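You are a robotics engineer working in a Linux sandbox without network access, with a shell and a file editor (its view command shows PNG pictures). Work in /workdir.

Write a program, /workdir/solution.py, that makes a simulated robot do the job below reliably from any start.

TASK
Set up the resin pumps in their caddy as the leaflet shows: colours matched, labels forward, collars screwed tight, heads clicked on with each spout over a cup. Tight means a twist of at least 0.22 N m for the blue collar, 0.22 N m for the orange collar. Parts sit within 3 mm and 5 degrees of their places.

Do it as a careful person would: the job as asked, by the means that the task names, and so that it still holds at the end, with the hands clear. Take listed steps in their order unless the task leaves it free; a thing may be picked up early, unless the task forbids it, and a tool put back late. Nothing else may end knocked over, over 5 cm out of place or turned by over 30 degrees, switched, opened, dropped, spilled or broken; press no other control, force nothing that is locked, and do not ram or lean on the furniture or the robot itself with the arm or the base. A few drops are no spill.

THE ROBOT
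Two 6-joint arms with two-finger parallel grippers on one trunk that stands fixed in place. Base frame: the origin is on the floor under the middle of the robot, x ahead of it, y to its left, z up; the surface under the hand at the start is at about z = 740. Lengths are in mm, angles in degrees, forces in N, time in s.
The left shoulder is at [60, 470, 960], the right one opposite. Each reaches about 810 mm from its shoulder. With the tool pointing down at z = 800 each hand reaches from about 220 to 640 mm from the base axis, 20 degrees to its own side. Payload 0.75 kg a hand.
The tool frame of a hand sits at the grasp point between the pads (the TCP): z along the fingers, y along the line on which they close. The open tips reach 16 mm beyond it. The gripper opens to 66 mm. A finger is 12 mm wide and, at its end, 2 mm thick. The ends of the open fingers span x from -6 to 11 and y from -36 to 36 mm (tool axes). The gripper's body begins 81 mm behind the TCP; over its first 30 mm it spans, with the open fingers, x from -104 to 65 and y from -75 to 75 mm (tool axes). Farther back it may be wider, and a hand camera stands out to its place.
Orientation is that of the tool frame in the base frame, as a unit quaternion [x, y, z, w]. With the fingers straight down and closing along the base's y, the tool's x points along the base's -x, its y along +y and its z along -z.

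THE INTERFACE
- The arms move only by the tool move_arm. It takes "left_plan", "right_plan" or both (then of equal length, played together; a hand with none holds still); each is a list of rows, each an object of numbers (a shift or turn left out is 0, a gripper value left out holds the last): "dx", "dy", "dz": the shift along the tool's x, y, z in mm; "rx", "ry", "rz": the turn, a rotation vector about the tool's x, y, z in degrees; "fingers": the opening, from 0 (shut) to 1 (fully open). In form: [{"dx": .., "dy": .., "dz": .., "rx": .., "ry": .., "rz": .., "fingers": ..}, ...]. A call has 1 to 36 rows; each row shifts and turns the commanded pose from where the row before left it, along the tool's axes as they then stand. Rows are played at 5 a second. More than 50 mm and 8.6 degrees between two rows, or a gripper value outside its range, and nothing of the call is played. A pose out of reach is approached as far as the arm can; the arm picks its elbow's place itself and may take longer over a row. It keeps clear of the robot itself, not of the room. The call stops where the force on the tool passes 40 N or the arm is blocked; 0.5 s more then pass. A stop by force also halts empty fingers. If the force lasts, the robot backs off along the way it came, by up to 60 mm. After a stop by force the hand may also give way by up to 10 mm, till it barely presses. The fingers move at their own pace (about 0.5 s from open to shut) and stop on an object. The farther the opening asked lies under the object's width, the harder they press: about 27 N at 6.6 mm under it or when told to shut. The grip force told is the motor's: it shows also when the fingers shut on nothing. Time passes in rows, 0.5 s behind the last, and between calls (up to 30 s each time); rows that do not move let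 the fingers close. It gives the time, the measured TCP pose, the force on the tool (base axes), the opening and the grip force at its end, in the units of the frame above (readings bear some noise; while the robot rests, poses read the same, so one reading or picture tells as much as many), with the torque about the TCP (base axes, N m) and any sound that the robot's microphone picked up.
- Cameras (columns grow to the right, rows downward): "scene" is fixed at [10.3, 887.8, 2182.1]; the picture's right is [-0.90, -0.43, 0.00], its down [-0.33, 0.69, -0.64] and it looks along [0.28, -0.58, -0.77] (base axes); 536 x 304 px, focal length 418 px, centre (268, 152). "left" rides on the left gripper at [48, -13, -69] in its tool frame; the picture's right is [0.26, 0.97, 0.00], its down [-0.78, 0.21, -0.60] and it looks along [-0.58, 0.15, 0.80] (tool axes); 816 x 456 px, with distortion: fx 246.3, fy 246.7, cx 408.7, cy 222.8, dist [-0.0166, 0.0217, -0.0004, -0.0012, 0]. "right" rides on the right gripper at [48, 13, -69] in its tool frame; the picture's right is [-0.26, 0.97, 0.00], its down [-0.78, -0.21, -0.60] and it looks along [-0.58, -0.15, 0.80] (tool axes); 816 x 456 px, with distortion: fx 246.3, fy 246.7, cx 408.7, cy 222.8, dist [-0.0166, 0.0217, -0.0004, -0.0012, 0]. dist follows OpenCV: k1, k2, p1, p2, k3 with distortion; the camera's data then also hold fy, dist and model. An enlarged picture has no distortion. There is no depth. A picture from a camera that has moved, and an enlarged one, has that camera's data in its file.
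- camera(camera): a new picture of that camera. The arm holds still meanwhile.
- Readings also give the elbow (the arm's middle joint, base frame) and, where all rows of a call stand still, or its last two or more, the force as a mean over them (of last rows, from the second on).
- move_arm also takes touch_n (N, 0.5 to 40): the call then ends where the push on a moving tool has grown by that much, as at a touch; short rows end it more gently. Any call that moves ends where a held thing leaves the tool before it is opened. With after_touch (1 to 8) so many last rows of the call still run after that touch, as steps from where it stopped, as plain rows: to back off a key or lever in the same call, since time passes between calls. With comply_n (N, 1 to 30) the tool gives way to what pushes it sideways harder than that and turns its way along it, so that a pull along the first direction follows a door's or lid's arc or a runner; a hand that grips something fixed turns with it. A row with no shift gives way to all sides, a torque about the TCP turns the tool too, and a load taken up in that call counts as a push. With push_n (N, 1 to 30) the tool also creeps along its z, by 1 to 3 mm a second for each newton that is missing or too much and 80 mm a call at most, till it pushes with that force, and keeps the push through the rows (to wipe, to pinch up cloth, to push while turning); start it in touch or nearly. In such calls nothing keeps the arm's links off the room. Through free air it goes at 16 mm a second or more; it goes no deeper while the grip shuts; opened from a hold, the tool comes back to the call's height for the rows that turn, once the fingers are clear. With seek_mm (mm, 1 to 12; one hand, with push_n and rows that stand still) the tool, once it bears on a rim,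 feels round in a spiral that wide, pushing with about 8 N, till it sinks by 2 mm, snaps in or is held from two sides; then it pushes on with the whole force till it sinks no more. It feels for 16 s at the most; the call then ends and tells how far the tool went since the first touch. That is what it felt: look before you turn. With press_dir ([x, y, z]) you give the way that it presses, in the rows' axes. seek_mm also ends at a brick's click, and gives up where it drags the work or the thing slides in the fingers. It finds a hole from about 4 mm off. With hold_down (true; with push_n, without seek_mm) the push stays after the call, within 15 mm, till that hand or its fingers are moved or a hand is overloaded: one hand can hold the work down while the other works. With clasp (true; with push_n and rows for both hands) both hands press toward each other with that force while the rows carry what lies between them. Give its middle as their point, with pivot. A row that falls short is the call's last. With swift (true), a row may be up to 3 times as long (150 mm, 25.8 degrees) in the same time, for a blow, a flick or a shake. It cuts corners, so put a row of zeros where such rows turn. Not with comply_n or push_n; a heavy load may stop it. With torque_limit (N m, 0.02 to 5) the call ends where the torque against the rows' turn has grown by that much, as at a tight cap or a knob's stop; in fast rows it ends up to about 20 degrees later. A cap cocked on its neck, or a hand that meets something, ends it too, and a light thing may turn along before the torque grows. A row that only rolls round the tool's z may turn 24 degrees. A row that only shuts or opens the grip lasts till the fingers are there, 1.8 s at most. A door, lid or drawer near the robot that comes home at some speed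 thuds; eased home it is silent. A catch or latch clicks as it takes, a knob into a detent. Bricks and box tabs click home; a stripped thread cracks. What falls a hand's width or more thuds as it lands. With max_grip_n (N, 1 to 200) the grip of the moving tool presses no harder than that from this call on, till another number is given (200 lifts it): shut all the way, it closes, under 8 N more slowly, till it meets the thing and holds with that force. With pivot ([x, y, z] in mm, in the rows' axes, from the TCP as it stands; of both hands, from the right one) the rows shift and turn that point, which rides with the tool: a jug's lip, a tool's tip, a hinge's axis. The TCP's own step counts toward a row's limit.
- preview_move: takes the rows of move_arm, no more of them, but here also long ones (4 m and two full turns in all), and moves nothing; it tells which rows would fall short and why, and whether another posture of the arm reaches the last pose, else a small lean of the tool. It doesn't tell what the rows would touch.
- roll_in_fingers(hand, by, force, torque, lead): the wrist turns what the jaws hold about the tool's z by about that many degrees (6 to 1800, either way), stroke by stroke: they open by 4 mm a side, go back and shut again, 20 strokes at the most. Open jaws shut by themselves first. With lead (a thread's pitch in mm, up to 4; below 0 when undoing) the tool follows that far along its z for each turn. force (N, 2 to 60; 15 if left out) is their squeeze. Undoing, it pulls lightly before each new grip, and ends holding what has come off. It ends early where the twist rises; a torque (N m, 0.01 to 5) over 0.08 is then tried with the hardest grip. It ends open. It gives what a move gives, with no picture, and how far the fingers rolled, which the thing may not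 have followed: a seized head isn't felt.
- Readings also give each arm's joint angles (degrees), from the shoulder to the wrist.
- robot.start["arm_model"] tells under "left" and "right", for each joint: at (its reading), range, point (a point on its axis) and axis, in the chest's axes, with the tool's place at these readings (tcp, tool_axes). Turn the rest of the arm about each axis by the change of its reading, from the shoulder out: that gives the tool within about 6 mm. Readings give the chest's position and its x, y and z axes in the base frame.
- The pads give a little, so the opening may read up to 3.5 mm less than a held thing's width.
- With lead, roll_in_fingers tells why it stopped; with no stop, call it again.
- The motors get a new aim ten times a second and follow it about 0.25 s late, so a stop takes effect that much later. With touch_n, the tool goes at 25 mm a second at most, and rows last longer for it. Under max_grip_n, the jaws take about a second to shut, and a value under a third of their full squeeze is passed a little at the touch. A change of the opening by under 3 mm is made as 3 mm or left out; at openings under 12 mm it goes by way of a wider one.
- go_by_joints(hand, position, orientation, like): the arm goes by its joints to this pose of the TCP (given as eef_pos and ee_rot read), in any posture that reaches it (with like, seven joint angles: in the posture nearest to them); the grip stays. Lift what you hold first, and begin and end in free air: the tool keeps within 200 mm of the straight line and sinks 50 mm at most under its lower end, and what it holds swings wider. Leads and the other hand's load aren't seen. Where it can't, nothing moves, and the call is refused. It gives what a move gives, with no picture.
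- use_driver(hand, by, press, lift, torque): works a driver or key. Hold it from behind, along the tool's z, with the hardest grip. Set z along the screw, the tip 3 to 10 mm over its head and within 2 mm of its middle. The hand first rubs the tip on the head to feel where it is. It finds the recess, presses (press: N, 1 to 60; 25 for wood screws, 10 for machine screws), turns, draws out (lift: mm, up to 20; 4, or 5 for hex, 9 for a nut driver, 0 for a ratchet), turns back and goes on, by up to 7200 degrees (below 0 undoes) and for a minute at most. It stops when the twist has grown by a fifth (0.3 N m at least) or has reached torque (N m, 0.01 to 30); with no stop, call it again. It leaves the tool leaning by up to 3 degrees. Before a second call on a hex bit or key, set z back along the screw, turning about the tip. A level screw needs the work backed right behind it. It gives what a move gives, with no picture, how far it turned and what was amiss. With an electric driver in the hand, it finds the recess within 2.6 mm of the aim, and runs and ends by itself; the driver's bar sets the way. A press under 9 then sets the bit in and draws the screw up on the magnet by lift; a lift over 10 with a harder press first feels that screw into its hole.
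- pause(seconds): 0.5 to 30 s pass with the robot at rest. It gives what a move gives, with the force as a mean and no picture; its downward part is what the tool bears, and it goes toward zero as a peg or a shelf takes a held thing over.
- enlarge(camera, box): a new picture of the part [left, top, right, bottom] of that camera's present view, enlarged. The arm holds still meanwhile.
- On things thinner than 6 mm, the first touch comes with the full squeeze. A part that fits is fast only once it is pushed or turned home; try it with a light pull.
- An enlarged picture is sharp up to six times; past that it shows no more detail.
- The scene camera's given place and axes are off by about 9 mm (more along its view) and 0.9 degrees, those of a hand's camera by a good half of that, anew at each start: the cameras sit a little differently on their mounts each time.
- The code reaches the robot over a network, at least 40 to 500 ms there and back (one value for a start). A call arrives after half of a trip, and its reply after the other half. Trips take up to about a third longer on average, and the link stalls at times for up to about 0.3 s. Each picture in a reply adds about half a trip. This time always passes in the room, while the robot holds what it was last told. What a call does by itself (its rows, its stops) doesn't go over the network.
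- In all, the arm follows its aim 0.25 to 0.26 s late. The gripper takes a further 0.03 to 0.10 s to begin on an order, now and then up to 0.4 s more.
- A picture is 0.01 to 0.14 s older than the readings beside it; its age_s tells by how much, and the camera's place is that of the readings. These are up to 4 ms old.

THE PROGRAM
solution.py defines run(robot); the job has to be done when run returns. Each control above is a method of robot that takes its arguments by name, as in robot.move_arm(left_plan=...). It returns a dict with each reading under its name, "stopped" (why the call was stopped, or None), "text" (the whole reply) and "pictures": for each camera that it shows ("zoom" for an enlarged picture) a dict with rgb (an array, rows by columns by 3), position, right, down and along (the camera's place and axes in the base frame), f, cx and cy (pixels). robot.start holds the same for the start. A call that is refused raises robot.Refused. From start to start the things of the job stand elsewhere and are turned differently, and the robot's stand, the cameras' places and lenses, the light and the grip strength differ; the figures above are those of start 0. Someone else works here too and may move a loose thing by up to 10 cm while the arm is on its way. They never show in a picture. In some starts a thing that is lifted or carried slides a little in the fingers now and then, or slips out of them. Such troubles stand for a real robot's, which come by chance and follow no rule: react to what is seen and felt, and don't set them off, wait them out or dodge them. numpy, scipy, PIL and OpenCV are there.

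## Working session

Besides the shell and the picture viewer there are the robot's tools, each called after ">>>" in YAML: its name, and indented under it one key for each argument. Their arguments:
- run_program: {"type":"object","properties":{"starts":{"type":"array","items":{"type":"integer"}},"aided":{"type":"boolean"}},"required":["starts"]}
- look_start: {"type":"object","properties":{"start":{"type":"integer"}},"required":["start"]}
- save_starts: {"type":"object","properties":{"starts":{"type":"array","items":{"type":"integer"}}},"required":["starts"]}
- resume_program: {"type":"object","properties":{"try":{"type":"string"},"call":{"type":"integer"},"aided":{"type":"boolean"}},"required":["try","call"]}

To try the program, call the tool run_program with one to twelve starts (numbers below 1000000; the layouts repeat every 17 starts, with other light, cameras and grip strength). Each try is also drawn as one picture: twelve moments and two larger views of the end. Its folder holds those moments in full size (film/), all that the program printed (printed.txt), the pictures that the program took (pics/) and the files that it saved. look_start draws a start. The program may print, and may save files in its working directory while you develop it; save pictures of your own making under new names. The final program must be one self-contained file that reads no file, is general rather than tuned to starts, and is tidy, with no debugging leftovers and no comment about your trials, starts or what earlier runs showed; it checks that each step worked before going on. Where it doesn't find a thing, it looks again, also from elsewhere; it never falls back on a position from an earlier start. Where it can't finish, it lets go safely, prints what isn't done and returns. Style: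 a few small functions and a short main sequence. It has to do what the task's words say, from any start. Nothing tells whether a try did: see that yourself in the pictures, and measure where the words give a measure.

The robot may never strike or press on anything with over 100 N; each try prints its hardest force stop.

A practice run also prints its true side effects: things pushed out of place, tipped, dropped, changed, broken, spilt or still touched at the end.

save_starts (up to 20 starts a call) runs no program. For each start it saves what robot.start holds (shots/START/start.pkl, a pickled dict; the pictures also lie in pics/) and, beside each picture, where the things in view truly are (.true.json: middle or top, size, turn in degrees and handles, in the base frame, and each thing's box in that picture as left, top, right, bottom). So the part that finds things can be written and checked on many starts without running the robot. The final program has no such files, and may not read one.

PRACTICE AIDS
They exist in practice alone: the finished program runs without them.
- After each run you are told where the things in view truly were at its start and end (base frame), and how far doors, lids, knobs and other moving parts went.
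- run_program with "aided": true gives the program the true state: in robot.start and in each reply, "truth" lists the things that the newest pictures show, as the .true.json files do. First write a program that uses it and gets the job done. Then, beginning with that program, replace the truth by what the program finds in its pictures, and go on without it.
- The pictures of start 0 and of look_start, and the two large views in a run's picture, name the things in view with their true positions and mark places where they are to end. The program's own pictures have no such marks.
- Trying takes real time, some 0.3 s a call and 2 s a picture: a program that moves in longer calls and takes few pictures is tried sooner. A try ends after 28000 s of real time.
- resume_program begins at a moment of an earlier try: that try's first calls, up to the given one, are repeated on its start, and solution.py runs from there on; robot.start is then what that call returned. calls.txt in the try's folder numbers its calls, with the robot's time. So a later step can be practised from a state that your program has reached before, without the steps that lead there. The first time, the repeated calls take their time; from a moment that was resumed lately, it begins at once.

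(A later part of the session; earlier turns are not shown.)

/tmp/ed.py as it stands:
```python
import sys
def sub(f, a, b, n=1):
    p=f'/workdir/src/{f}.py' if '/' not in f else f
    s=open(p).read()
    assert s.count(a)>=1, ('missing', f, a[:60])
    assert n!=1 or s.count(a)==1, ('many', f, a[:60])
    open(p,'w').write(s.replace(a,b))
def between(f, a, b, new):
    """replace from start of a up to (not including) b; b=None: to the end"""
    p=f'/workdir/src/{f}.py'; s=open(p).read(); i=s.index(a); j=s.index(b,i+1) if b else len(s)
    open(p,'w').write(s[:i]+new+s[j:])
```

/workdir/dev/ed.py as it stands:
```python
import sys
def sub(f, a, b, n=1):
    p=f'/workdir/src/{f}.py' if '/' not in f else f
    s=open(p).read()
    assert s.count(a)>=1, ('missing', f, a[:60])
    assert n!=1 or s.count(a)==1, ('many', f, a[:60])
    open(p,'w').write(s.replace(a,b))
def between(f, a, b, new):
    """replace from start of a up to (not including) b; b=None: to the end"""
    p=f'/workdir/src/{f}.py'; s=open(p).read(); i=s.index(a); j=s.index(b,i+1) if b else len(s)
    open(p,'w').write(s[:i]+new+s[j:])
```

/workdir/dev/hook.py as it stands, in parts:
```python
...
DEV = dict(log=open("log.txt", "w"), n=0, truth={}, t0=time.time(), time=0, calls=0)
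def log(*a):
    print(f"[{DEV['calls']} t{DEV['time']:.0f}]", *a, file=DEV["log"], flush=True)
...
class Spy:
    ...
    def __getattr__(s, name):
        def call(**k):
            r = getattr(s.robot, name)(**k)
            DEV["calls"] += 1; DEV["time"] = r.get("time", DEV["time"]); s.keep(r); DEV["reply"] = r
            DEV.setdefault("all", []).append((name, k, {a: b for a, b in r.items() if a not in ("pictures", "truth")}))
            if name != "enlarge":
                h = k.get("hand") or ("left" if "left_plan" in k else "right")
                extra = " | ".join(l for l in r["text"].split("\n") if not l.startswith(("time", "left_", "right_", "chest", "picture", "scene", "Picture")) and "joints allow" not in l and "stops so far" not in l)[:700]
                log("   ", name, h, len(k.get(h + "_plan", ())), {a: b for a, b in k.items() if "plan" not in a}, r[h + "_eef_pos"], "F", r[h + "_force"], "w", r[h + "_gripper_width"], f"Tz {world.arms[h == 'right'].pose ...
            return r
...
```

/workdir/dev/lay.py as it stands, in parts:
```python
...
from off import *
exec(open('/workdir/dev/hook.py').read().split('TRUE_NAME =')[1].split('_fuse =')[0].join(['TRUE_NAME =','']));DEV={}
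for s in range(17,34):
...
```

>>> run_program:
  starts: [34,35,37,38,39,40,43,45,46,48,49,50]
  aided: true

```text
start 34: the program ran to its end; ended at 1296 s after 717 calls; force stops 0; side effects: none; picture: runs/028_start34/film.png
truly, at the start (base frame, mm): pump caddy middle [482.0, -96.0, 760.0], turned -165.0 degrees; square resin bottle middle [627.0, 120.0, 812.0], turned -43.0 degrees; blue pump middle [621.0, -404.0, 830.0], turned -87.0 degrees; dosing cup middle [490.0, 148.0, 769.0], turned -107.0 degrees; square hardener bottle middle [512.0, 238.0, 812.0], turned -83.0 degrees; orange pump middle [616.0, -324.0, 830.0], turned -87.0 degrees; dosing cup middle [399.0, 272.0, 756.0], turned 65.0 degrees; blue collar middle [421.0, -298.0, 754.0], turned 157.0 degrees; blue pump head middle [514.0, -355.0, 771.0], turned 93.0 degrees; orange collar middle [432.0, -445.0, 755.0], turned 174.0 degrees; orange pump head middle [537.0, -470.0, 753.0], turned -111.0 degrees; bottle board middle [531.0, 173.0, 744.0], turned -97.0 degrees; pump board middle [543.0, -368.0, 806.0], turned -87.0 degrees
truly, at the end (base frame, mm): pump caddy middle [332.0, -75.0, 760.0], turned 179.0 degrees; square resin bottle middle [386.0, -104.0, 820.0], turned -179.0 degrees; dosing cup middle [389.0, -42.0, 777.0], turned -116.0 degrees; square hardener bottle middle [277.0, -102.0, 820.0], turned 179.0 degrees; dosing cup middle [399.0, 272.0, 756.0], turned 65.0 degrees; blue collar middle [386.0, -104.0, 880.0], turned 65.0 degrees; blue pump head middle [387.0, -77.0, 921.0], turned 178.0 degrees; orange collar middle [277.0, -102.0, 880.0], turned 133.0 degrees; orange pump head middle [277.0, -76.0, 921.0], turned 179.0 degrees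; bottle board middle [531.0, 173.0, 744.0], turned -97.0 degrees; pump board middle [544.0, -369.0, 806.0], turned -87.0 degrees
'left_eef_pos'
'left_eef_pos'
'left_eef_pos'
'left_eef_pos'
'left_eef_pos'
'left_eef_pos'
'left_eef_pos'
'left_eef_pos'
Not done: cup under the orange spout, last look

start 35: the program ran to its end; ended at 1308 s after 708 calls; force stops 0; side effects: none; picture: runs/028_start35/film.png
truly, at the start (base frame, mm): pump caddy middle [535.0, -86.0, 760.0], turned -87.0 degrees; square resin bottle middle [691.0, 128.0, 768.0], turned -94.0 degrees; blue pump middle [540.0, -423.0, 830.0], turned -98.0 degrees; dosing cup middle [372.0, 95.0, 756.0], turned 79.0 degrees; square hardener bottle middle [417.0, 208.0, 812.0], turned 36.0 degrees; orange pump middle [551.0, -344.0, 830.0], turned -98.0 degrees; dosing cup middle [494.0, 193.0, 769.0], turned 168.0 degrees; blue collar middle [495.0, -413.0, 757.0], turned -9.0 degrees; blue pump head middle [327.0, -396.0, 753.0], turned -77.0 degrees; orange collar middle [400.0, -319.0, 757.0], turned 132.0 degrees; orange pump head middle [398.0, -522.0, 752.0], turned -107.0 degrees; bottle board middle [516.0, 150.0, 744.0], turned -91.0 degrees; pump board middle [471.0, -373.0, 806.0], turned -98.0 degrees
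truly, at the end (base frame, mm): pump caddy middle [354.0, -96.0, 760.0], turned 175.0 degrees; square resin bottle middle [407.0, -129.0, 820.0], turned 175.0 degrees; blue pump middle [407.0, -129.0, 842.0], turned -58.0 degrees; dosing cup middle [413.0, -67.0, 777.0], turned 123.0 degrees; square hardener bottle middle [297.0, -119.0, 820.0], turned 174.0 degrees; dosing cup middle [304.0, -56.0, 777.0], turned 150.0 degrees; blue collar middle [407.0, -129.0, 880.0], turned -7.0 degrees; blue pump head middle [409.0, -103.0, 921.0], turned 177.0 degrees; orange collar middle [297.0, -119.0, 880.0], turned 133.0 degrees; orange pump head middle [300.0, -94.0, 921.0], turned 173.0 degrees; pump board middle [471.0, -373.0, 806.0], turned -98.0 degrees
All done.

start 37: the program ran to its end; ended at 643 s after 401 calls; force stops 0; side effects: pu pump orange is still touched; picture: runs/028_start37/film.png
truly, at the start (base frame, mm): pump caddy middle [537.0, -101.0, 760.0], turned -89.0 degrees; square resin bottle middle [479.0, 187.0, 812.0], turned 87.0 degrees; blue pump middle [598.0, -381.0, 830.0], turned -86.0 degrees; dosing cup middle [462.0, 64.0, 769.0], turned -40.0 degrees; square hardener bottle middle [619.0, 232.0, 812.0], turned 50.0 degrees; orange pump middle [594.0, -301.0, 830.0], turned -86.0 degrees; dosing cup middle [371.0, 195.0, 756.0], turned 50.0 degrees; blue collar middle [421.0, -449.0, 754.0], turned -71.0 degrees; blue pump head middle [501.0, -381.0, 760.0], turned -71.0 degrees; orange collar middle [514.0, -271.0, 757.0], turned -67.0 degrees; orange pump head middle [496.0, -408.0, 771.0], turned 94.0 degrees; bottle board middle [507.0, 154.0, 744.0], turned -97.0 degrees; pump board middle [521.0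, -346.0, 806.0], turned -86.0 degrees
truly, at the end (base frame, mm): pump caddy middle [324.0, -85.0, 760.0], turned -170.0 degrees; square resin bottle middle [382.0, -103.0, 820.0], turned -170.0 degrees; blue pump middle [382.0, -101.0, 842.0], turned -52.0 degrees; dosing cup middle [462.0, 64.0, 769.0], turned -40.0 degrees; square hardener bottle middle [275.0, -121.0, 820.0], turned -170.0 degrees; orange pump middle [317.0, -478.0, 952.0], turned 126.0 degrees; dosing cup middle [371.0, 195.0, 756.0], turned 50.0 degrees; blue collar middle [420.0, -449.0, 754.0], turned -71.0 degrees; blue pump head middle [501.0, -381.0, 760.0], turned -71.0 degrees; orange collar middle [513.0, -271.0, 757.0], turned -67.0 degrees; orange pump head middle [496.0, -408.0, 771.0], turned 94.0 degrees; bottle board middle [507.0, 154.0, 744.0], turned -97.0 degrees; pump board middle [521.0, -346.0, 806.0], turned -86.0 degrees; leaflet middle [774.0, -50.0, 873.0], turned -85.0 degrees
'left_eef_pos'
'left_eef_pos'
'left_eef_pos'
'left_eef_pos'
'left_eef_pos'
'left_eef_pos'
'left_eef_pos'
'left_eef_pos'
Not done: orange pump in its bottle, blue collar tight, orange collar tight, blue head clicked on, orange head clicked on, cup under the blue spout, cup under the orange spout, last look

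start 38: the program ran to its end; ended at 1738 s after 835 calls; force stops 0; side effects: none; picture: runs/028_start38/film.png
truly, at the start (base frame, mm): pump caddy middle [536.0, -50.0, 760.0], turned -10.0 degrees; square resin bottle middle [586.0, 122.0, 812.0], turned 122.0 degrees; blue pump middle [621.0, -330.0, 830.0], turned -85.0 degrees; dosing cup middle [423.0, 140.0, 769.0], turned 19.0 degrees; square hardener bottle middle [529.0, 219.0, 812.0], turned -13.0 degrees; orange pump middle [614.0, -250.0, 830.0], turned -85.0 degrees; dosing cup middle [435.0, 273.0, 769.0], turned -27.0 degrees; blue collar middle [562.0, -188.0, 755.0], turned -146.0 degrees; blue pump head middle [491.0, -297.0, 758.0], turned 94.0 degrees; orange collar middle [420.0, -234.0, 755.0], turned -176.0 degrees; orange pump head middle [519.0, -359.0, 771.0], turned 95.0 degrees; bottle board middle [512.0, 212.0, 744.0], turned -102.0 degrees; pump board middle [542.0, -296.0, 806.0], turned -85.0 degrees
truly, at the end (base frame, mm): pump caddy middle [328.0, -69.0, 760.0], turned 179.0 degrees; square resin bottle middle [383.0, -98.0, 820.0], turned 178.0 degrees; dosing cup middle [386.0, -37.0, 777.0], turned -90.0 degrees; square hardener bottle middle [273.0, -96.0, 820.0], turned 178.0 degrees; orange pump middle [272.0, -95.0, 842.0], turned -81.0 degrees; dosing cup middle [276.0, -33.0, 777.0], turned -43.0 degrees; blue collar middle [383.0, -98.0, 880.0], turned -101.0 degrees; blue pump head middle [384.0, -72.0, 921.0], turned 177.0 degrees; orange collar middle [273.0, -96.0, 880.0], turned -19.0 degrees; orange pump head middle [273.0, -69.0, 921.0], turned 178.0 degrees; bottle board middle [512.0, 212.0, 744.0], turned -102.0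 degrees; pump board middle [541.0, -296.0, 806.0], turned -85.0 degrees
the blue bottle cannot be set down as it is held
the blue collar is not where it was
'left_eef_pos'
'left_eef_pos'
'left_eef_pos'
'left_eef_pos'
'left_eef_pos'
'left_eef_pos'
'left_eef_pos'
'left_eef_pos'
Not done: cup under the orange spout, last look

start 39: the program ran to its end; ended at 645 s after 393 calls; force stops 0; side effects: none; picture: runs/028_start39/film.png
truly, at the start (base frame, mm): pump caddy middle [518.0, -95.0, 760.0], turned -90.0 degrees; square resin bottle middle [664.0, 181.0, 768.0], turned -8.0 degrees; blue pump middle [570.0, -397.0, 830.0], turned -88.0 degrees; dosing cup middle [460.0, 141.0, 769.0], turned 104.0 degrees; square hardener bottle middle [470.0, 251.0, 812.0], turned -117.0 degrees; orange pump middle [568.0, -317.0, 830.0], turned -88.0 degrees; dosing cup middle [563.0, 91.0, 769.0], turned 45.0 degrees; blue collar middle [520.0, -268.0, 757.0], turned -35.0 degrees; blue pump head middle [378.0, -377.0, 752.0], turned 174.0 degrees; orange collar middle [609.0, -450.0, 754.0], turned 21.0 degrees; orange pump head middle [441.0, -513.0, 752.0], turned -67.0 degrees; pump board middle [494.0, -359.0, 806.0], turned -88.0 degrees; bottle board middle [467.0, 161.0, 744.0], turned -71.0 degrees
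truly, at the end (base frame, mm): pump caddy middle [334.0, -82.0, 760.0], turned -176.0 degrees; square resin bottle middle [391.0, -106.0, 820.0], turned -175.0 degrees; blue pump middle [391.0, -106.0, 842.0], turned -54.0 degrees; dosing cup middle [460.0, 141.0, 769.0], turned 104.0 degrees; square hardener bottle middle [282.0, -114.0, 820.0], turned -175.0 degrees; orange pump middle [282.0, -115.0, 842.0], turned -71.0 degrees; dosing cup middle [563.0, 91.0, 769.0], turned 45.0 degrees; blue collar middle [391.0, -106.0, 889.0], turned -19.0 degrees; blue pump head middle [378.0, -378.0, 752.0], turned 173.0 degrees; orange collar middle [608.0, -452.0, 754.0], turned 27.0 degrees; orange pump head middle [441.0, -513.0, 752.0], turned -67.0 degrees; bottle board middle [467.0, 161.0, 744.0], turned -71.0 degrees; pump board middle [493.0, -364.0, 806.0], turned -89.0 degrees
the caddy is not where it was
'left_eef_pos'
'left_eef_pos'
'left_eef_pos'
'left_eef_pos'
'left_eef_pos'
'left_eef_pos'
'left_eef_pos'
'left_eef_pos'
'left_eef_pos'
Not done: blue collar tight, orange collar tight, blue head clicked on, orange head clicked on, cup under the blue spout, cup under the orange spout, last look

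start 40: the program ran to its end; ended at 1369 s after 775 calls; force stops 0; side effects: none; picture: runs/028_start40/film.png
truly, at the start (base frame, mm): pump caddy middle [576.0, -97.0, 760.0], turned 84.0 degrees; square resin bottle middle [550.0, 118.0, 812.0], turned -60.0 degrees; blue pump middle [595.0, -390.0, 830.0], turned -93.0 degrees; dosing cup middle [451.0, 126.0, 769.0], turned 10.0 degrees; square hardener bottle middle [617.0, 224.0, 812.0], turned -111.0 degrees; orange pump middle [599.0, -311.0, 830.0], turned -93.0 degrees; dosing cup middle [448.0, 220.0, 769.0], turned -8.0 degrees; blue collar middle [535.0, -282.0, 757.0], turned -93.0 degrees; blue pump head middle [501.0, -366.0, 758.0], turned 99.0 degrees; orange collar middle [400.0, -408.0, 754.0], turned -21.0 degrees; orange pump head middle [506.0, -443.0, 755.0], turned -63.0 degrees; bottle board middle [517.0, 140.0, 744.0], turned -92.0 degrees; pump board middle [522.0, -347.0, 806.0], turned -93.0 degrees
truly, at the end (base frame, mm): pump caddy middle [326.0, -76.0, 760.0], turned 179.0 degrees; square resin bottle middle [380.0, -105.0, 820.0], turned 178.0 degrees; dosing cup middle [382.0, -42.0, 777.0], turned -63.0 degrees; square hardener bottle middle [271.0, -103.0, 820.0], turned 179.0 degrees; orange pump middle [271.0, -103.0, 842.0], turned -62.0 degrees; dosing cup middle [274.0, -42.0, 777.0], turned -26.0 degrees; blue collar middle [380.0, -105.0, 880.0], turned -109.0 degrees; blue pump head middle [382.0, -79.0, 921.0], turned 178.0 degrees; orange collar middle [271.0, -103.0, 880.0], turned 19.0 degrees; orange pump head middle [272.0, -77.0, 921.0], turned 178.0 degrees; pump board middle [522.0, -347.0, 806.0], turned -93.0 degrees
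the orange head does not go into its place
All done.

start 43: the program ran to its end; ended at 816 s after 475 calls; force stops 0; side effects: none; picture: runs/028_start43/film.png
truly, at the start (base frame, mm): pump caddy middle [584.0, -39.0, 760.0], turned 20.0 degrees; square resin bottle middle [550.0, 172.0, 812.0], turned 172.0 degrees; blue pump middle [632.0, -344.0, 830.0], turned -97.0 degrees; dosing cup middle [442.0, 242.0, 756.0], turned 117.0 degrees; square hardener bottle middle [651.0, 312.0, 809.0], turned -133.0 degrees; orange pump middle [641.0, -265.0, 830.0], turned -97.0 degrees; dosing cup middle [523.0, 307.0, 769.0], turned -54.0 degrees; blue collar middle [466.0, -394.0, 754.0], turned -111.0 degrees; blue pump head middle [535.0, -278.0, 771.0], turned 83.0 degrees; orange collar middle [462.0, -236.0, 757.0], turned 99.0 degrees; orange pump head middle [500.0, -330.0, 758.0], turned -127.0 degrees
truly, at the end (base frame, mm): pump caddy middle [334.0, -68.0, 760.0], turned -178.0 degrees; square resin bottle middle [390.0, -94.0, 820.0], turned -180.0 degrees; blue pump middle [391.0, -94.0, 842.0], turned -86.0 degrees; dosing cup middle [442.0, 242.0, 756.0], turned 117.0 degrees; square hardener bottle middle [281.0, -98.0, 820.0], turned -178.0 degrees; orange pump middle [282.0, -96.0, 842.0], turned -102.0 degrees; dosing cup middle [523.0, 307.0, 769.0], turned -54.0 degrees; blue collar middle [390.0, -94.0, 880.0], turned -100.0 degrees; blue pump head middle [534.0, -295.0, 771.0], turned 88.0 degrees; orange collar middle [457.0, -261.0, 757.0], turned 103.0 degrees; orange pump head middle [502.0, -350.0, 758.0], turned -123.0 degrees; pump board middle [562.0, -311.0, 806.0], turned -92.0 degrees
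the blue bottle has slipped out of the fingers
the blue collar is not screwed tight
the blue collar is not screwed tight
the blue collar is not screwed tight
the blue collar is not screwed tight
Not done: blue collar tight, orange collar tight, blue head clicked on, orange head clicked on, cup under the blue spout, cup under the orange spout, last look

start 45: the program ran to its end; ended at 1489 s after 753 calls; force stops 0; side effects: none; picture: runs/028_start45/film.png
truly, at the start (base frame, mm): pump caddy middle [570.0, -106.0, 760.0], turned -90.0 degrees; square resin bottle middle [579.0, 102.0, 812.0], turned -85.0 degrees; blue pump middle [595.0, -378.0, 830.0], turned -85.0 degrees; dosing cup middle [474.0, 111.0, 769.0], turned -56.0 degrees; square hardener bottle middle [495.0, 236.0, 812.0], turned 156.0 degrees; orange pump middle [588.0, -298.0, 830.0], turned -85.0 degrees; dosing cup middle [415.0, 212.0, 769.0], turned -12.0 degrees; blue collar middle [402.0, -257.0, 754.0], turned -13.0 degrees; blue pump head middle [368.0, -458.0, 752.0], turned -138.0 degrees; orange collar middle [602.0, -443.0, 755.0], turned 12.0 degrees; orange pump head middle [515.0, -401.0, 769.0], turned -64.0 degrees; bottle board middle [507.0, 137.0, 744.0], turned -94.0 degrees; pump board middle [516.0, -344.0, 806.0], turned -85.0 degrees; leaflet middle [762.0, -18.0, 873.0], turned -89.0 degrees
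truly, at the end (base frame, mm): pump caddy middle [330.0, -79.0, 760.0], turned 176.0 degrees; square resin bottle middle [383.0, -111.0, 820.0], turned 175.0 degrees; dosing cup middle [387.0, -48.0, 777.0], turned -140.0 degrees; square hardener bottle middle [274.0, -103.0, 820.0], turned 176.0 degrees; dosing cup middle [279.0, -39.0, 777.0], turned -48.0 degrees; blue collar middle [383.0, -111.0, 880.0], turned -53.0 degrees; blue pump head middle [386.0, -84.0, 921.0], turned 176.0 degrees; orange collar middle [274.0, -103.0, 880.0], turned 79.0 degrees; orange pump head middle [276.0, -77.0, 921.0], turned 176.0 degrees; pump board middle [514.0, -355.0, 806.0], turned -86.0 degrees
All done.

start 46: the program ran to its end; ended at 1530 s after 745 calls; force stops 0; side effects: none; picture: runs/028_start46/film.png
truly, at the start (base frame, mm): pump caddy middle [535.0, -36.0, 760.0], turned -26.0 degrees; square resin bottle middle [582.0, 136.0, 812.0], turned -72.0 degrees; blue pump middle [616.0, -315.0, 830.0], turned -90.0 degrees; dosing cup middle [378.0, 155.0, 756.0], turned 98.0 degrees; square hardener bottle middle [642.0, 384.0, 768.0], turned -25.0 degrees; orange pump middle [616.0, -235.0, 830.0], turned -90.0 degrees; dosing cup middle [500.0, 252.0, 769.0], turned 73.0 degrees; blue collar middle [551.0, -210.0, 757.0], turned -90.0 degrees; blue pump head middle [512.0, -260.0, 771.0], turned 90.0 degrees; orange collar middle [460.0, -204.0, 757.0], turned -122.0 degrees; orange pump head middle [525.0, -361.0, 753.0], turned 148.0 degrees; pump board middle [541.0, -275.0, 806.0], turned -90.0 degrees; bottle board middle [518.0, 200.0, 744.0], turned -90.0 degrees
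truly, at the end (base frame, mm): pump caddy middle [308.0, -69.0, 760.0], turned -174.0 degrees; square resin bottle middle [366.0, -91.0, 820.0], turned -174.0 degrees; blue pump middle [367.0, -91.0, 842.0], turned -78.0 degrees; dosing cup middle [361.0, -30.0, 777.0], turned 166.0 degrees; square hardener bottle middle [257.0, -103.0, 820.0], turned -174.0 degrees; orange pump middle [257.0, -104.0, 842.0], turned -18.0 degrees; dosing cup middle [249.0, -41.0, 777.0], turned 46.0 degrees; blue collar middle [366.0, -91.0, 880.0], turned 30.0 degrees; blue pump head middle [364.0, -65.0, 921.0], turned -173.0 degrees; orange collar middle [257.0, -103.0, 880.0], turned 122.0 degrees; orange pump head middle [255.0, -78.0, 921.0], turned -174.0 degrees; pump board middle [537.0, -290.0, 806.0], turned -87.0 degrees; bottle board middle [518.0, 200.0, 744.0], turned -90.0 degrees
the blue bottle cannot be set down as it is held
the orange pump is not where it was
All done.

start 48: the program ran to its end; ended at 667 s after 435 calls; force stops 0; side effects: pu pump orange is still touched; picture: runs/028_start48/film.png
truly, at the start (base frame, mm): pump caddy middle [564.0, -98.0, 760.0], turned -110.0 degrees; square resin bottle middle [593.0, 119.0, 812.0], turned -13.0 degrees; blue pump middle [605.0, -387.0, 830.0], turned -81.0 degrees; dosing cup middle [407.0, 82.0, 769.0], turned -62.0 degrees; square hardener bottle middle [604.0, 245.0, 812.0], turned 53.0 degrees; orange pump middle [593.0, -308.0, 830.0], turned -81.0 degrees; dosing cup middle [499.0, 251.0, 769.0], turned 75.0 degrees; blue collar middle [544.0, -366.0, 757.0], turned 169.0 degrees; blue pump head middle [619.0, -442.0, 753.0], turned 125.0 degrees; orange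 collar middle [456.0, -304.0, 757.0], turned -81.0 degrees; orange pump head middle [463.0, -448.0, 758.0], turned -112.0 degrees; bottle board middle [505.0, 155.0, 744.0], turned -88.0 degrees; pump board middle [525.0, -359.0, 806.0], turned -81.0 degrees
truly, at the end (base frame, mm): pump caddy middle [346.0, -99.0, 760.0], turned -176.0 degrees; square resin bottle middle [403.0, -123.0, 820.0], turned -176.0 degrees; blue pump middle [405.0, -123.0, 842.0], turned -39.0 degrees; dosing cup middle [407.0, 82.0, 769.0], turned -62.0 degrees; square hardener bottle middle [292.0, -130.0, 820.0], turned -176.0 degrees; orange pump middle [312.0, -479.0, 949.0], turned 125.0 degrees; dosing cup middle [499.0, 251.0, 769.0], turned 75.0 degrees; blue collar middle [544.0, -366.0, 757.0], turned 169.0 degrees; blue pump head middle [619.0, -442.0, 753.0], turned 125.0 degrees; orange collar middle [456.0, -304.0, 757.0], turned -81.0 degrees; orange pump head middle [463.0, -448.0, 758.0], turned -112.0 degrees; bottle board middle [505.0, 155.0, 744.0], turned -88.0 degrees; pump board middle [525.0, -359.0, 806.0], turned -81.0 degrees
the left arm was stopped: stopped in row 6 (left hand): the held thing left the tool; the commanded pose is now the measured one
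the right hand was stopped
'left_eef_pos'
'left_eef_pos'
'left_eef_pos'
'left_eef_pos'
'left_eef_pos'
'left_eef_pos'
'left_eef_pos'
Not done: orange pump in its bottle, blue collar tight, orange collar tight, blue head clicked on, orange head clicked on, cup under the blue spout, cup under the orange spout, last look

start 49: the program ran to its end; ended at 1326 s after 685 calls; force stops 0; side effects: none; picture: runs/028_start49/film.png
truly, at the start (base frame, mm): pump caddy middle [517.0, -94.0, 760.0], turned -91.0 degrees; square resin bottle middle [668.0, 106.0, 791.0], turned -91.0 degrees; blue pump middle [603.0, -383.0, 830.0], turned -90.0 degrees; dosing cup middle [484.0, 243.0, 769.0], turned -18.0 degrees; square hardener bottle middle [614.0, 188.0, 812.0], turned -86.0 degrees; orange pump middle [602.0, -303.0, 830.0], turned -90.0 degrees; dosing cup middle [531.0, 63.0, 769.0], turned -89.0 degrees; blue collar middle [635.0, -234.0, 753.0], turned -159.0 degrees; blue pump head middle [357.0, -311.0, 752.0], turned 144.0 degrees; orange collar middle [592.0, -436.0, 757.0], turned 109.0 degrees; orange pump head middle [505.0, -456.0, 752.0], turned 31.0 degrees; pump board middle [528.0, -343.0, 806.0], turned -90.0 degrees; bottle board middle [505.0, 146.0, 744.0], turned -88.0 degrees
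truly, at the end (base frame, mm): pump caddy middle [319.0, -75.0, 760.0], turned -178.0 degrees; square resin bottle middle [375.0, -101.0, 820.0], turned -180.0 degrees; blue pump middle [376.0, -102.0, 842.0], turned -45.0 degrees; dosing cup middle [482.0, 244.0, 769.0], turned -19.0 degrees; square hardener bottle middle [265.0, -104.0, 820.0], turned -180.0 degrees; orange pump middle [265.0, -104.0, 842.0], turned -43.0 degrees; dosing cup middle [527.0, 64.0, 769.0], turned -89.0 degrees; blue collar middle [375.0, -101.0, 880.0], turned 129.0 degrees; blue pump head middle [357.0, -312.0, 752.0], turned 146.0 degrees; orange collar middle [265.0, -104.0, 880.0], turned -130.0 degrees; orange pump head middle [505.0, -456.0, 752.0], turned 30.0 degrees; pump board middle [531.0, -346.0, 806.0], turned -88.0 degrees
'left_eef_pos'
the blue collar does not get to its place
the fingers did not get hold of the blue head
the fingers did not get hold of the blue head
the fingers did not get hold of the blue head
the fingers did not get hold of the blue head
Not done: blue head clicked on, orange head clicked on, cup under the blue spout, cup under the orange spout, last look

start 50: the program ran to its end; ended at 475 s after 256 calls; force stops 0; side effects: none; picture: runs/028_start50/film.png
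truly, at the start (base frame, mm): pump caddy middle [503.0, -78.0, 760.0], turned 170.0 degrees; square resin bottle middle [496.0, 193.0, 812.0], turned -126.0 degrees; blue pump middle [624.0, -395.0, 830.0], turned -92.0 degrees; dosing cup middle [516.0, 83.0, 769.0], turned -123.0 degrees; square hardener bottle middle [590.0, 238.0, 812.0], turned -140.0 degrees; orange pump middle [626.0, -315.0, 830.0], turned -92.0 degrees; dosing cup middle [384.0, 135.0, 756.0], turned -75.0 degrees; blue collar middle [559.0, -343.0, 757.0], turned -42.0 degrees; blue pump head middle [391.0, -250.0, 752.0], turned -18.0 degrees; orange collar middle [432.0, -375.0, 754.0], turned -140.0 degrees; orange pump head middle [510.0, -446.0, 754.0], turned 43.0 degrees; pump board middle [550.0, -353.0, 806.0], turned -92.0 degrees; bottle board middle [525.0, 152.0, 744.0], turned -92.0 degrees
truly, at the end (base frame, mm): pump caddy middle [330.0, -74.0, 760.0], turned 176.0 degrees; square resin bottle middle [501.0, 192.0, 812.0], turned -125.0 degrees; blue pump middle [624.0, -395.0, 830.0], turned -92.0 degrees; dosing cup middle [516.0, 83.0, 769.0], turned -123.0 degrees; square hardener bottle middle [590.0, 238.0, 812.0], turned -140.0 degrees; orange pump middle [626.0, -315.0, 830.0], turned -92.0 degrees; dosing cup middle [384.0, 135.0, 756.0], turned -75.0 degrees; blue collar middle [559.0, -343.0, 757.0], turned -42.0 degrees; blue pump head middle [391.0, -250.0, 752.0], turned -18.0 degrees; orange collar middle [432.0, -375.0, 754.0], turned -140.0 degrees; orange pump head middle [510.0, -446.0, 754.0], turned 43.0 degrees; pump board middle [550.0, -353.0, 806.0], turned -92.0 degrees
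the fingers did not get hold of the blue bottle
the fingers did not get hold of the blue bottle
the fingers did not get hold of the blue bottle
the fingers did not get hold of the blue bottle
Not done: bottles in their pockets, blue pump in its bottle, orange pump in its bottle, blue collar tight, orange collar tight, blue head clicked on, orange head clicked on, cup under the blue spout, cup under the orange spout, last look
```

```bash
cd /workdir; python3 - <<'E'
import sys; sys.path.insert(0,'dev')
from ed import *
sub('/workdir/dev/hook.py','''            r = getattr(s.robot, name)(**k)
''','''            r = getattr(s.robot, name)(**k)
            if name == "preview_move":
                DEV["calls"] += 0; log("    preview", r["text"][:90]); return r
''')
E
grep -c "" runs/028_start34/calls.txt; grep -n "preview" runs/028_start34/calls.txt | head -3; tail -2 runs/028_start34/calls.txt | cut -c1-100; cat dev/lg; W=170 dev/lg 028_start50 150 190 | grep -v "PIC\|fine"
```

```text
717
710:710 1294.7 s preview_move
711:711 1294.9 s preview_move
712:712 1295.1 s preview_move
716 1295.7 s preview_move
717 1295.9 s preview_move
#!/bin/bash
# lg run from to : compact log
awk -v a=${2:-0} -v b=${3:-99999} '{n=substr($1,2)+0} n>=a && n<=b' /workdir/runs/$1/log.txt | grep -v 'settle\|>> ease\|>> refit' | sed -e 's/ t[0-9]*\]/]/; s/move_arm //; s/  */ /g; s/\[ /[/g; s/ {} / /; s/ err / /; s/fused //' | cut -c1-${W:-170}
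[150] right 2 {'max_grip_n': 200} [345.8, -100.6, 1159.8] F [-5.1, -4.0, -2.0] w 0.0 
[150] >> let_go right 47.4
[151] right 2 [345.0, -100.7, 1159.2] F [-1.7, 0.0, -1.0] w 47.6 
[152] right 6 [336.7, -142.6, 1173.7] F [7.1, 4.0, 1.3] w 47.6 
[152] !! hand_over the fingers did not get hold of the blue bottle
[152] !! install the fingers did not get hold of the blue bottle
[152] 
[152] >> recover
[153] left 6 [340.8, -71.0, 1136.3] F [8.5, -13.6, -9.5] w 55.6 
[153] >> set_down left 
[153] !! set_down the blue bottle cannot be set down as it is held
[153] >> set_down left 
[153] !! set_down the blue bottle cannot be set down as it is held
[153] >> set_down left 
[153] !! set_down the blue bottle cannot be set down as it is held
[153] >> set_down left 
[153] !! set_down the blue bottle cannot be set down as it is held
[153] >> set_down left 
[153] !! set_down the blue bottle cannot be set down as it is held
[153] >> set_down left 
[153] !! set_down the blue bottle cannot be set down as it is held
[153] >> set_down left 
[153] !! set_down the blue bottle cannot be set down as it is held
[153] >> set_down left 
[154] right 18 [268.7, -474.4, 998.7] F [5.6, 1.0, 0.7] w 47.6 
[155] left 33 [496.2, 192.4, 844.2] F [-9.5, 4.9, -2.9] w 55.6 
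[156] blue bottle q 0.80 seen 0.78 chi 0 [-1.1 -1.2 -20.6] tilt 177/3 yaw 55/-125
[157] blue bottle q 0.80 seen 0.78 chi 0 [-1.1 -1.3 -20.6] tilt 177/3 yaw 55/-125
[158] left 3 [496.1, 190.8, 847.3] F [-10.4, 7.7, -2.9] w 55.6 
[159] left 3 [496.9, 192.6, 846.7] F [-0.8, -0.4, -1.7] w 55.6 
[160] blue bottle q 0.80 seen 0.78 chi 0 [-2. 0.1 -20.6] tilt 179/1 yaw 55/-125
[161] left 6 [498.3, 193.1, 812.0] F [1.5, -1.0, -0.1] w 55.6 
[162] blue bottle q 0.82 seen 0.78 chi 0 [-1.3 -0.3 -21. ] tilt 180/0 yaw 55/-125
[163] left 3 [497.7, 194.0, 808.8] F [-0.8, -0.1, -0.8] w 55.6 
[164] left 3 [497.8, 192.3, 806.5] F [-0.6, -1.4, -0.4] w 55.6 
[165] left 3 [496.8, 193.8, 803.0] F [-4.1, 2.5, 0.3] w 55.6 
[166] left 3 [496.9, 193.8, 802.9] F [-4.7, 1.6, 3.3] w 55.6 
[167] left 3 [497.1, 193.8, 802.8] F [-8.9, 5.4, 6.9] w 55.6 
[168] left 3 [498.4, 193.2, 802.8] F [-9.7, 5.2, 9.9] w 55.6 
[169] left 4 [499.7, 192.1, 802.7] F [-2.4, 2.0, 2.1] w 55.6 
[169] << ease_down -0.0
[169] >> let_go left 66.0
[170] left 2 [499.7, 192.0, 802.8] F [-1.6, 1.5, 1.1] w 65.6 
[171] left 7 [500.8, 191.0, 851.8] F [-1.0, 0.6, -4.2] w 65.6 
[171] >> install blue bottle
[171] >> locate blue bottle 1
[172] left 4 [491.4, 200.2, 921.8] F [-1.0, 0.6, -4.8] w 65.6 
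[173] blue bottle q 0.94 seen 1.00 chi 1 [-1.3 0. -20.5] tilt 180/0 yaw 55/-125
[173] SITS blue bottle [319.4 99.5 179.6 -121.4]
[173] >> plan_transfer blue bottle 
[173] << plan 7.5 left w56.0 h0 lean-180 at[0. 0. 55.] w27.4 h120 lean-50 at[-1.9 3.3 122.2] [382.9 -105. 756. ] cpu 1.1
[173] >> pick_up blue bottle 
[174] left 5 [499.4, 190.4, 846.1] F [-9.1, 6.1, 0.6] w 65.6 
[175] blue bottle q 0.82 seen 1.00 chi 4 [-1.9 0.2 -20.5] tilt 180/0 yaw 55/-125
[176] left 5 [498.2, 191.0, 825.1] F [1.6, -0.4, 2.6] w 65.6 
[177] blue bottle q 0.78 seen 1.00 chi 3 [-2.1 0.4 -20.6] tilt 180/0 yaw 55/-125
[178] left 5 [499.7, 191.0, 802.2] F [1.7, 0.6, 6.8] w 65.6 
[179] left 3 [499.1, 191.4, 802.5] F [2.4, -0.5, 3.8] w 65.6 
[180] left 2 {'max_grip_n': 200} [499.1, 191.4, 802.5] F [7.7, -4.9, 7.2] w 55.6 
[181] left 9 [495.0, 193.7, 838.0] F [0.5, -1.3, -8.6] w 55.6 
[182] blue bottle q 0.77 seen 0.78 chi 0 [-3.1 0.2 -20.6] tilt 179/1 yaw 55/-125
[182] >> hand_over left 27.4
[183] left 33 [344.5, -70.6, 1093.8] F [-8.1, 10.8, 0.7] w 55.6 
[184] blue bottle q 0.82 seen 0.78 chi 0 [-0.8 -8.3 16.6] tilt 25/155 yaw 145/-35
[185] right 18 [341.5, -139.5, 1170.6] F [-4.9, -3.8, -3.4] w 47.6 
[186] right 4 [340.8, -143.7, 1173.8] F [5.7, 4.1, 3.1] w 47.6 
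[187] blue bottle q 0.69 seen 0.84 chi 0 [-1.6 -8.5 17.1] tilt 24/155 yaw 144/-36
[188] right 5 [343.3, -124.7, 1166.1] F [-5.4, -3.9, -4.2] w 47.6 
[189] blue bottle q 0.66 seen 0.82 chi 0 [-1.7 -8.6 16.9] tilt 24/155 yaw 144/-36
[190] right 5 [346.9, -101.2, 1159.0] F [-5.5, -4.9, -3.4] w 47.6 
```

```bash
cd /workdir; grep -n "bottle" runs/028_start50/log.txt | grep -v ">>\|!!" | head -14 | cut -c1-170; cat src/e_find.py | sed -n 1,242p
```

```text
80:[41 t83]   fused bottle q 0.95 seen 1.00 chi 0 err [  1.6  -1.4 -21. ] tilt 177/0 yaw 54/-126
81:[41 t83]   fused bottle q 0.95 seen 1.00 chi 0 err [  1.6  -1.4 -21. ] tilt 177/0 yaw 54/-126
84:[41 t83]   fused bottle q 0.98 seen 0.59 chi 0 err [-0.1  2.  -0.7] tilt 1/0 yaw 40/-140
85:[41 t83]   fused bottle q 0.98 seen 0.59 chi 0 err [-0.1  2.  -0.7] tilt 1/0 yaw 40/-140
122:[59 t120]   fused bottle q 0.76 seen 0.82 chi 4 err [  1.1  -1.4 -20. ] tilt 177/0 yaw 54/-126
126:[61 t122]   fused bottle q 0.99 seen 1.00 chi 2 err [0.1 1.3 0.1] tilt 1/0 yaw 40/-140
165:[83 t170]   fused bottle q 0.80 seen 1.00 chi 1 err [  1.5  -1.5 -20.1] tilt 177/0 yaw 54/-126
169:[85 t174]   fused bottle q 0.84 seen 0.95 chi 0 err [ -1.5  -0.3 -20.1] tilt 180/0 yaw 54/-126
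173:[87 t181]   fused bottle q 0.81 seen 0.72 chi 1 err [ -0.8  -0.1 -20.2] tilt 180/0 yaw 54/-126
174:[87 t181] SITS blue bottle [ 318.5   99.9  179.8 -122.1]
182:[90 t192]   fused blue bottle q 0.82 seen 1.00 chi 3 err [ -1.   -0.1 -20.4] tilt 180/0 yaw 54/-126
187:[93 t196]   fused blue bottle q 0.85 seen 1.00 chi 2 err [ -1.   -0.1 -20.5] tilt 180/0 yaw 54/-126
194:[97 t201]   fused blue bottle q 0.79 seen 0.78 chi 1 err [ -1.5   0.4 -20.5] tilt 179/1 yaw 54/-126
198:[99 t209]   fused blue bottle q 0.81 seen 0.78 chi 0 err [-1.8 -8.7 17.7] tilt 25/155 yaw 144/-36
# ---------------------------------------------------------------- finding things

# For each kind: the turn about its z after which it looks the same (0 if round),
# and the ways in which it may lie, as turns about its y and x.
SYMMETRY = {"caddy": 360, "rack": 360, "board": 180,
            "bottle": 90, "pump": 0, "collar": 0, "head": 360, "cup": 0}
LIES = {"bottle": [(0, 0), (90, 0), (62, 0)], "cup": [(0, 0), (83, 0), (180, 0)], "pump": [(95, 0)],
        "collar": [(0, 0), (22, 0), (180, 0), (90, 0)], "head": [(9, 0), (0, 180), (0, 95), (0, -95)]}
FLAT = np.array([25, 25, 0.3, 0.05, 0.05, 10])


def shows(thing):
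    """The colours by which a thing is recognised, the most telling first."""
    unused = ("hole", "tube") + COLOURS * (thing.kind == "bottle")
    colours = [piece.colour for piece in thing.pieces if piece.colour not in unused]
    return sorted(set(colours), key=lambda colour: (colour in ("dark", "white"), colours.index(colour)))


def evidence(picture, valid, thing, distance, step=1):
    """For each pixel and colour of the thing: 1 for it, -1 against it, 0 if other things tell."""
    pixels = picture.grid(step)
    logs, others = picture.sample(pixels), posed(world.solids(thing))
    depth, colour = (a.reshape(pixels.shape[:2]) for a in cast(picture.eye(), picture.rays(pixels.reshape(-1, 2)), others))
    blind = ~valid | (depth < distance) | np.isin(colour, ("paper", "finger", "robot"))
    coloured = sum(share(logs, other) for other in ("blue", "orange", "yellow")) > 0.4
    layers = []
    for wanted in shows(thing):
        taken = np.isin(colour, (wanted, "cream") if wanted in (*COLOURS, "wood") else wanted)
        hidden = blind | coloured & (wanted in ("cream", "wood"))
        mute = cv2.dilate(np.uint8(taken), np.ones((5, 5))) | cv2.dilate(np.uint8(hidden), np.ones((3, 3)))
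        layers.append((2 * share(logs, wanted) - 1) * (mute == 0))
    return np.float32(np.dstack(layers))


def likely_spots(picture, thing, near=None):
    """Places on the table where the thing's colour shows and nothing known explains it."""
    pixels, eye = picture.grid(4), picture.eye()
    level = TABLE + min(thing.centre[2], 40)
    spots = on_level(eye, picture.rays(pixels.reshape(-1, 2)), level).reshape(*pixels.shape[:2], 3)
    distance = norm(spots - eye, axis=2)
    wanted = in_work_area(spots) & (distance < 800)
    if near is not None:
        wanted &= norm(spots - near, axis=2) < 110 + thing.radius
    votes = evidence(picture, wanted, thing, distance - 60, 4)[..., 0]
    chosen = cv2.medianBlur(votes, 3) > 0.2
    spots, areas, found = spots[chosen], (4 * distance[chosen] / picture.f) ** 2, []
    while len(found) < 6 and areas.sum() > 0:
        trials = spots[areas > 0][::np.count_nonzero(areas) // 150 + 1]
        weights = areas * (norm(trials[:, None] - spots, axis=2) < thing.radius)
        weights = weights[weights.sum(1).argmax()]
        if weights.sum() < min(0.1 * thing.radius ** 2, 300):
            break
        found.append(weights @ spots / weights.sum())
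        areas = areas * (norm(spots - found[-1], axis=1) > 0.9 * thing.radius)
    return found


def stencil(view, thing, T):
    """The thing's colours in this view with a rim of opposite sign, cut to size, and the cut's corner."""
    colours, canvas = shows(thing), np.zeros(view.size[::-1], np.uint8)
    ends = np.cumsum([len(piece.corners) for piece in thing.pieces])
    pixels = np.split(np.int32(16 * (view.pixels(carry(T, thing.corners)) - 0.5).clip(-500, 500)), ends[:-1])
    eye = carry(inv(T), view.eye())[0]
    for piece, corners in zip(thing.pieces, pixels):
        if piece.colour in colours:
            cv2.fillConvexPoly(canvas, cv2.convexHull(corners), colours.index(piece.colour) + 1, shift=4)
        elif piece.colour == "hole" and thing.kind != "head" and (eye[2] - piece.centre[2]) * (piece.centre[2] - 1) > 0:
            cv2.fillConvexPoly(canvas, cv2.convexHull(corners), 9, shift=4)
    x, y, width, height = cv2.boundingRect(cv2.dilate(canvas, np.ones((7, 7))))
    canvas, layers, weights = canvas[y:y + height, x:x + width], [], []
    for index in range(len(colours)):
        inside = np.uint8(canvas == index + 1)
        rim = cv2.dilate(inside, np.ones((7, 7))) * (canvas != index + 1) * (canvas != 9)
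        layers.append(inside / max(inside.sum(), 1) * 0.6 - rim / max(rim.sum(), 1) * 0.4)
        weights.append(np.sqrt(inside.sum() + 1))
    return np.float32(np.dstack(layers) * weights / sum(weights)), (x, y)


def lies(thing):
    """The thing turned every way in which it may lie about its most telling part, and that part's height."""
    telling = np.vstack([piece.corners for piece in thing.pieces if piece.colour == shows(thing)[0]])
    for number, (pitch, roll) in enumerate(LIES.get(thing.kind, [(0, 0)])):
        R = turn("y", pitch) @ turn("x", roll) @ shift(*-ball_around(telling)[0])
        period = 360 if pitch % 180 else SYMMETRY[thing.kind]
        for yaw in range(0, period or 1, 30 if thing.kind == "collar" else 10):
            yield number, turn("z", yaw) @ R, TABLE + 4 * (thing.kind in LIES) - carry(R, thing.corners)[:, 2].min()


def guesses(picture, thing, spot):
    """For each way of lying, the poses near a spot that match the colours best: (score, pose)."""
    view, valid = picture.towards(spot, thing.radius / 26, 104)
    eye = view.eye()
    votes, found = evidence(view, valid, thing, norm(spot - eye) - min(thing.radius, 30)), []
    for number, R, height in lies(thing):
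        middle = on_level(eye, unit(spot - eye)[None], height)
        kernel, corner = stencil(view, thing, shift(*middle[0]) @ R)
        _, score, _, place = cv2.minMaxLoc(cv2.matchTemplate(votes, kernel, cv2.TM_CCORR))
        middle = on_level(eye, view.rays(view.centre + [np.subtract(place, corner)]), height)
        found.append((score, number, shift(*middle[0]) @ R))
    best = []
    for score, number, T in sorted(found, key=lambda guess: -guess[0]):
        rivals = [other for _, kind, other in best if kind == number]
        if len(rivals) < 2 and all(abs(wrap(yaw_of(T @ inv(other)))) > 35 for other in rivals):
            best.append((score, number, T))
    return [(score, T) for score, _, T in best]


def match(picture, thing, T):
    """How well the colours agree with this pose, from -1 to 1, and how much of it they can tell."""
    middle = carry(T, thing.centre)[0]
    view, valid = picture.towards(middle, thing.radius / 36, 96)
    votes = evidence(view, valid, thing, norm(middle - view.eye()) - min(thing.radius, 30))
    kernel, (x, y) = stencil(view, thing, T)
    votes = votes[y:y + kernel.shape[0], x:x + kernel.shape[1]]
    told = (np.abs(kernel) * (votes != 0)).sum()
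    return (kernel * votes).sum() / (told + 0.05), told


def label_of(bottle):
    """The colour of a bottle's label and the face that bears it; nothing if it has not been seen."""
    face, colour = np.unravel_index(bottle.labels[:, :2].argmax(), (4, 2))
    return (COLOURS[colour], face) if bottle.labels[face, colour] > max(12, bottle.labels[face, 2]) else ()


def read_label(picture, thing, T):
    """Counts the blue, orange and blank points on each face, if the thing at T is a bottle."""
    x, z = combos(np.linspace(-19, 19, 7), np.linspace(34, 85, 9))
    eye, others, counts = picture.eye(), posed(world.solids(thing)), np.zeros((4, 3))
    for face, side in enumerate(T @ turn("z", (0, 90, 180, 270)) if thing.kind == "bottle" else ()):
        points = carry(side, np.c_[x, np.full(len(x), -28), z])
        pixels, rays = picture.pixels(points), unit(points - eye)
        shown = picture.holds(pixels) & (rays @ side[:3, 1] > 0.2) & (cast(eye, rays, others)[0] > norm(points - eye, axis=1))
        votes = [share(picture.sample(pixels[None])[0], colour)[shown].sum() for colour in COLOURS]
        counts[face] = votes + [shown.sum() - sum(votes)]
    return counts


def set_label(thing, counts):
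    """Believes these counts, and gives a bottle's model the label that they show."""
    before, thing.labels = label_of(thing), counts
    if label_of(thing) != before:
        thing.shape(bottle_pieces(*label_of(thing)))


def label_guesses(picture, bottle):
    """The poses of a bottle that would explain a four-cornered patch of colour as its label."""
    lens = np.array([(picture.f, 0, picture.centre[0] - 0.5), (0, picture.f, picture.centre[1] - 0.5), (0, 0, 1)])
    masks = [np.uint8(share(picture.logs, colour) > 0.5) for colour in COLOURS]
    for patch in (patch for mask in masks for patch in cv2.findContours(mask, cv2.RETR_EXTERNAL, cv2.CHAIN_APPROX_SIMPLE)[0]):
        hull = cv2.convexHull(patch, clockwise=True)
        corners = np.float64(cv2.approxPolyDP(hull, 0.04 * cv2.arcLength(hull, True), True))
        for first in range(4 if len(corners) == 4 and cv2.contourArea(patch) > 400 else 0):
            _, turns, shifts, errors = cv2.solvePnPGeneric(LABEL, np.roll(corners, first, 0), lens, None, flags=cv2.SOLVEPNP_SQPNP)
            T = picture.pose() @ twist(np.r_[shifts[0][:, 0], np.degrees(turns[0][:, 0])])
            seen_already = any(norm(carry(T, bottle.centre) - other.middle()) < 45 for other in world.solids(bottle))
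            if errors[0, 0] < 3 and plausible(bottle, T) and not seen_already:
                yield T


def discover(picture, thing, near=None):
    """The best fit of the thing anywhere in the picture, or near a point; None if none is convincing.

    A bottle in front of the leaflet, which has its colour, is told by its label.
    """
    found = [guess for spot in likely_spots(picture, thing, near) for guess in guesses(picture, thing, spot)]
    found.sort(key=lambda guess: -guess[0])
    starts = [(T, 0) for score, T in found[:6] if score > max(0.25, found[0][0] - 0.25)]
    starts += [(T, 0.85) for T in label_guesses(picture, thing)] if thing.kind == "bottle" else []
    doubt = np.diag(spread(2 + thing.radius / 12, 7 if thing.kind in LIES else 3) ** 2)
    best, most, counts = None, 0.6, thing.labels
    for T, credit in starts:
        for covariance in (doubt, doubt / 2):
            set_label(thing, read_label(picture, thing, T))
            fit = Fit(picture, thing, T, covariance)
            T = fit.T
        agreement, told = match(picture, thing, T)
        merit = fit.quality * max(np.sqrt(max(agreement, 0)) * min(1, 0.3 + fit.seen, 0.3 + told), credit)
        if merit > most and plausible(thing, T):
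            best, most = fit, merit
    set_label(thing, counts)
    return best


def plausible(thing, T):
    """Whether a thing at T would rest on the table or something low, and not stick through the leaflet."""
    corners, leaflet = carry(T, thing.corners), world.one("leaflet")
    x, y, z = carry(inv(leaflet.pose()), corners).T
    through = leaflet.known and np.any((np.abs(x) < 190) & (y > np.interp(z, *leaflet.corners[[0, 2], :0:-1].T) + 30))
    return abs(corners[:, 2].min() - TABLE - 5) < 30 and not through


def likeness(thing, T, wanted):
    """Of the poses that look the same as T, the one turned most like wanted."""
    relative, period = inv(T) @ wanted, SYMMETRY[thing.kind]
    angle = np.degrees(np.arctan2(relative[1, 0] - relative[0, 1], relative[0, 0] + relative[1, 1]))
    return T @ turn("z", period * round(angle / period) if period else angle)


def adopt(fit):
    """Believes a discovered fit: as a refinement if it agrees with what was believed, else afresh."""
    picture, thing = fit.picture, fit.thing
    if thing.known:
        again = Fit(picture, thing, likeness(thing, fit.T, thing.pose()), np.diag(spread(1, 1) ** 2))
        if again.quality > GOOD_FIT and again.surprise() < 40:
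            return world.fuse(again.residual, again.noise)
    if thing.kind in LIES:
        thing.put(fit.T, spread(15, 15), thing.parent if thing.parent in world.arms else None)
    else:
        thing.put(shift(*fit.T[:2, 3], TABLE) @ turn("z", yaw_of(fit.T)), FLAT)
    set_label(thing, read_label(picture, thing, fit.T))
    world.fuse(fit.residual, fit.noise)


def busyness(picture):
    """Where a picture shows edges that no known thing explains: from -0.5 to 0.5, and 0 where it cannot tell."""
    steps = sum(np.abs(cv2.Sobel(picture.logs, -1, *order)).max(2) for order in ((1, 0), (0, 1)))
    pixels = picture.grid(4)
    hit = cast(picture.eye(), picture.rays(pixels.reshape(-1, 2)), posed(world.solids()))[1] != ""
    hit = cv2.dilate(np.uint8(hit).reshape(pixels.shape[:2]), np.ones((3, 3)))
    return np.pad(((ramp(steps, 0.08, 0.3) - 0.5) * (1 - cv2.resize(hit, tuple(picture.size))))[1:-1, 1:-1], 1)


def place_leaflet(leaflet, picture):
    """Stands the leaflet where its face shows print, its border an edge and its surroundings neither."""
    across, up = combos(np.linspace(-16, 16, 33) / 14, np.linspace(-12, 12, 25) / 10)
    corner, top, side = leaflet.corners[[0, 2, 4]]
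    points = corner + np.outer(across + 1, side - corner) / 2 + np.outer(up + 1, top - corner) / 2
    out = np.maximum(np.abs(across), np.abs(up)).round(2)
    weights = np.select([out > 1, out == 1], [-1.2, 2.0], 0.3)
    busy, draw = busyness(picture), np.random.default_rng(0)
    bounds = (650, -300, -125), (980, 200, -55)
    trials = draw.uniform(*bounds, (3000, 3))
    for blur in (6, 4, 2.5, 1.5, 0.8):
        places = carry(shift(*trials.T[:2], TABLE) @ turn("z", trials[:, 2]), points).reshape(-1, 3)
        x, y = picture.pixels(places).clip(0, picture.size - 1).astype(int).T
        score = cv2.GaussianBlur(busy, (0, 0), blur)[y, x].reshape(len(trials), -1) @ weights
        best = trials[np.argsort(-score)[:60]]
        trials = np.clip(np.repeat(best, 20, 0) + draw.normal(size=(1200, 3)) * (2, 2, 0.5) * blur, *bounds)
    if score.max() > 60:
        leaflet.put(shift(*best[0, :2], TABLE) @ turn("z", best[0, 2]), np.zeros(6))
```

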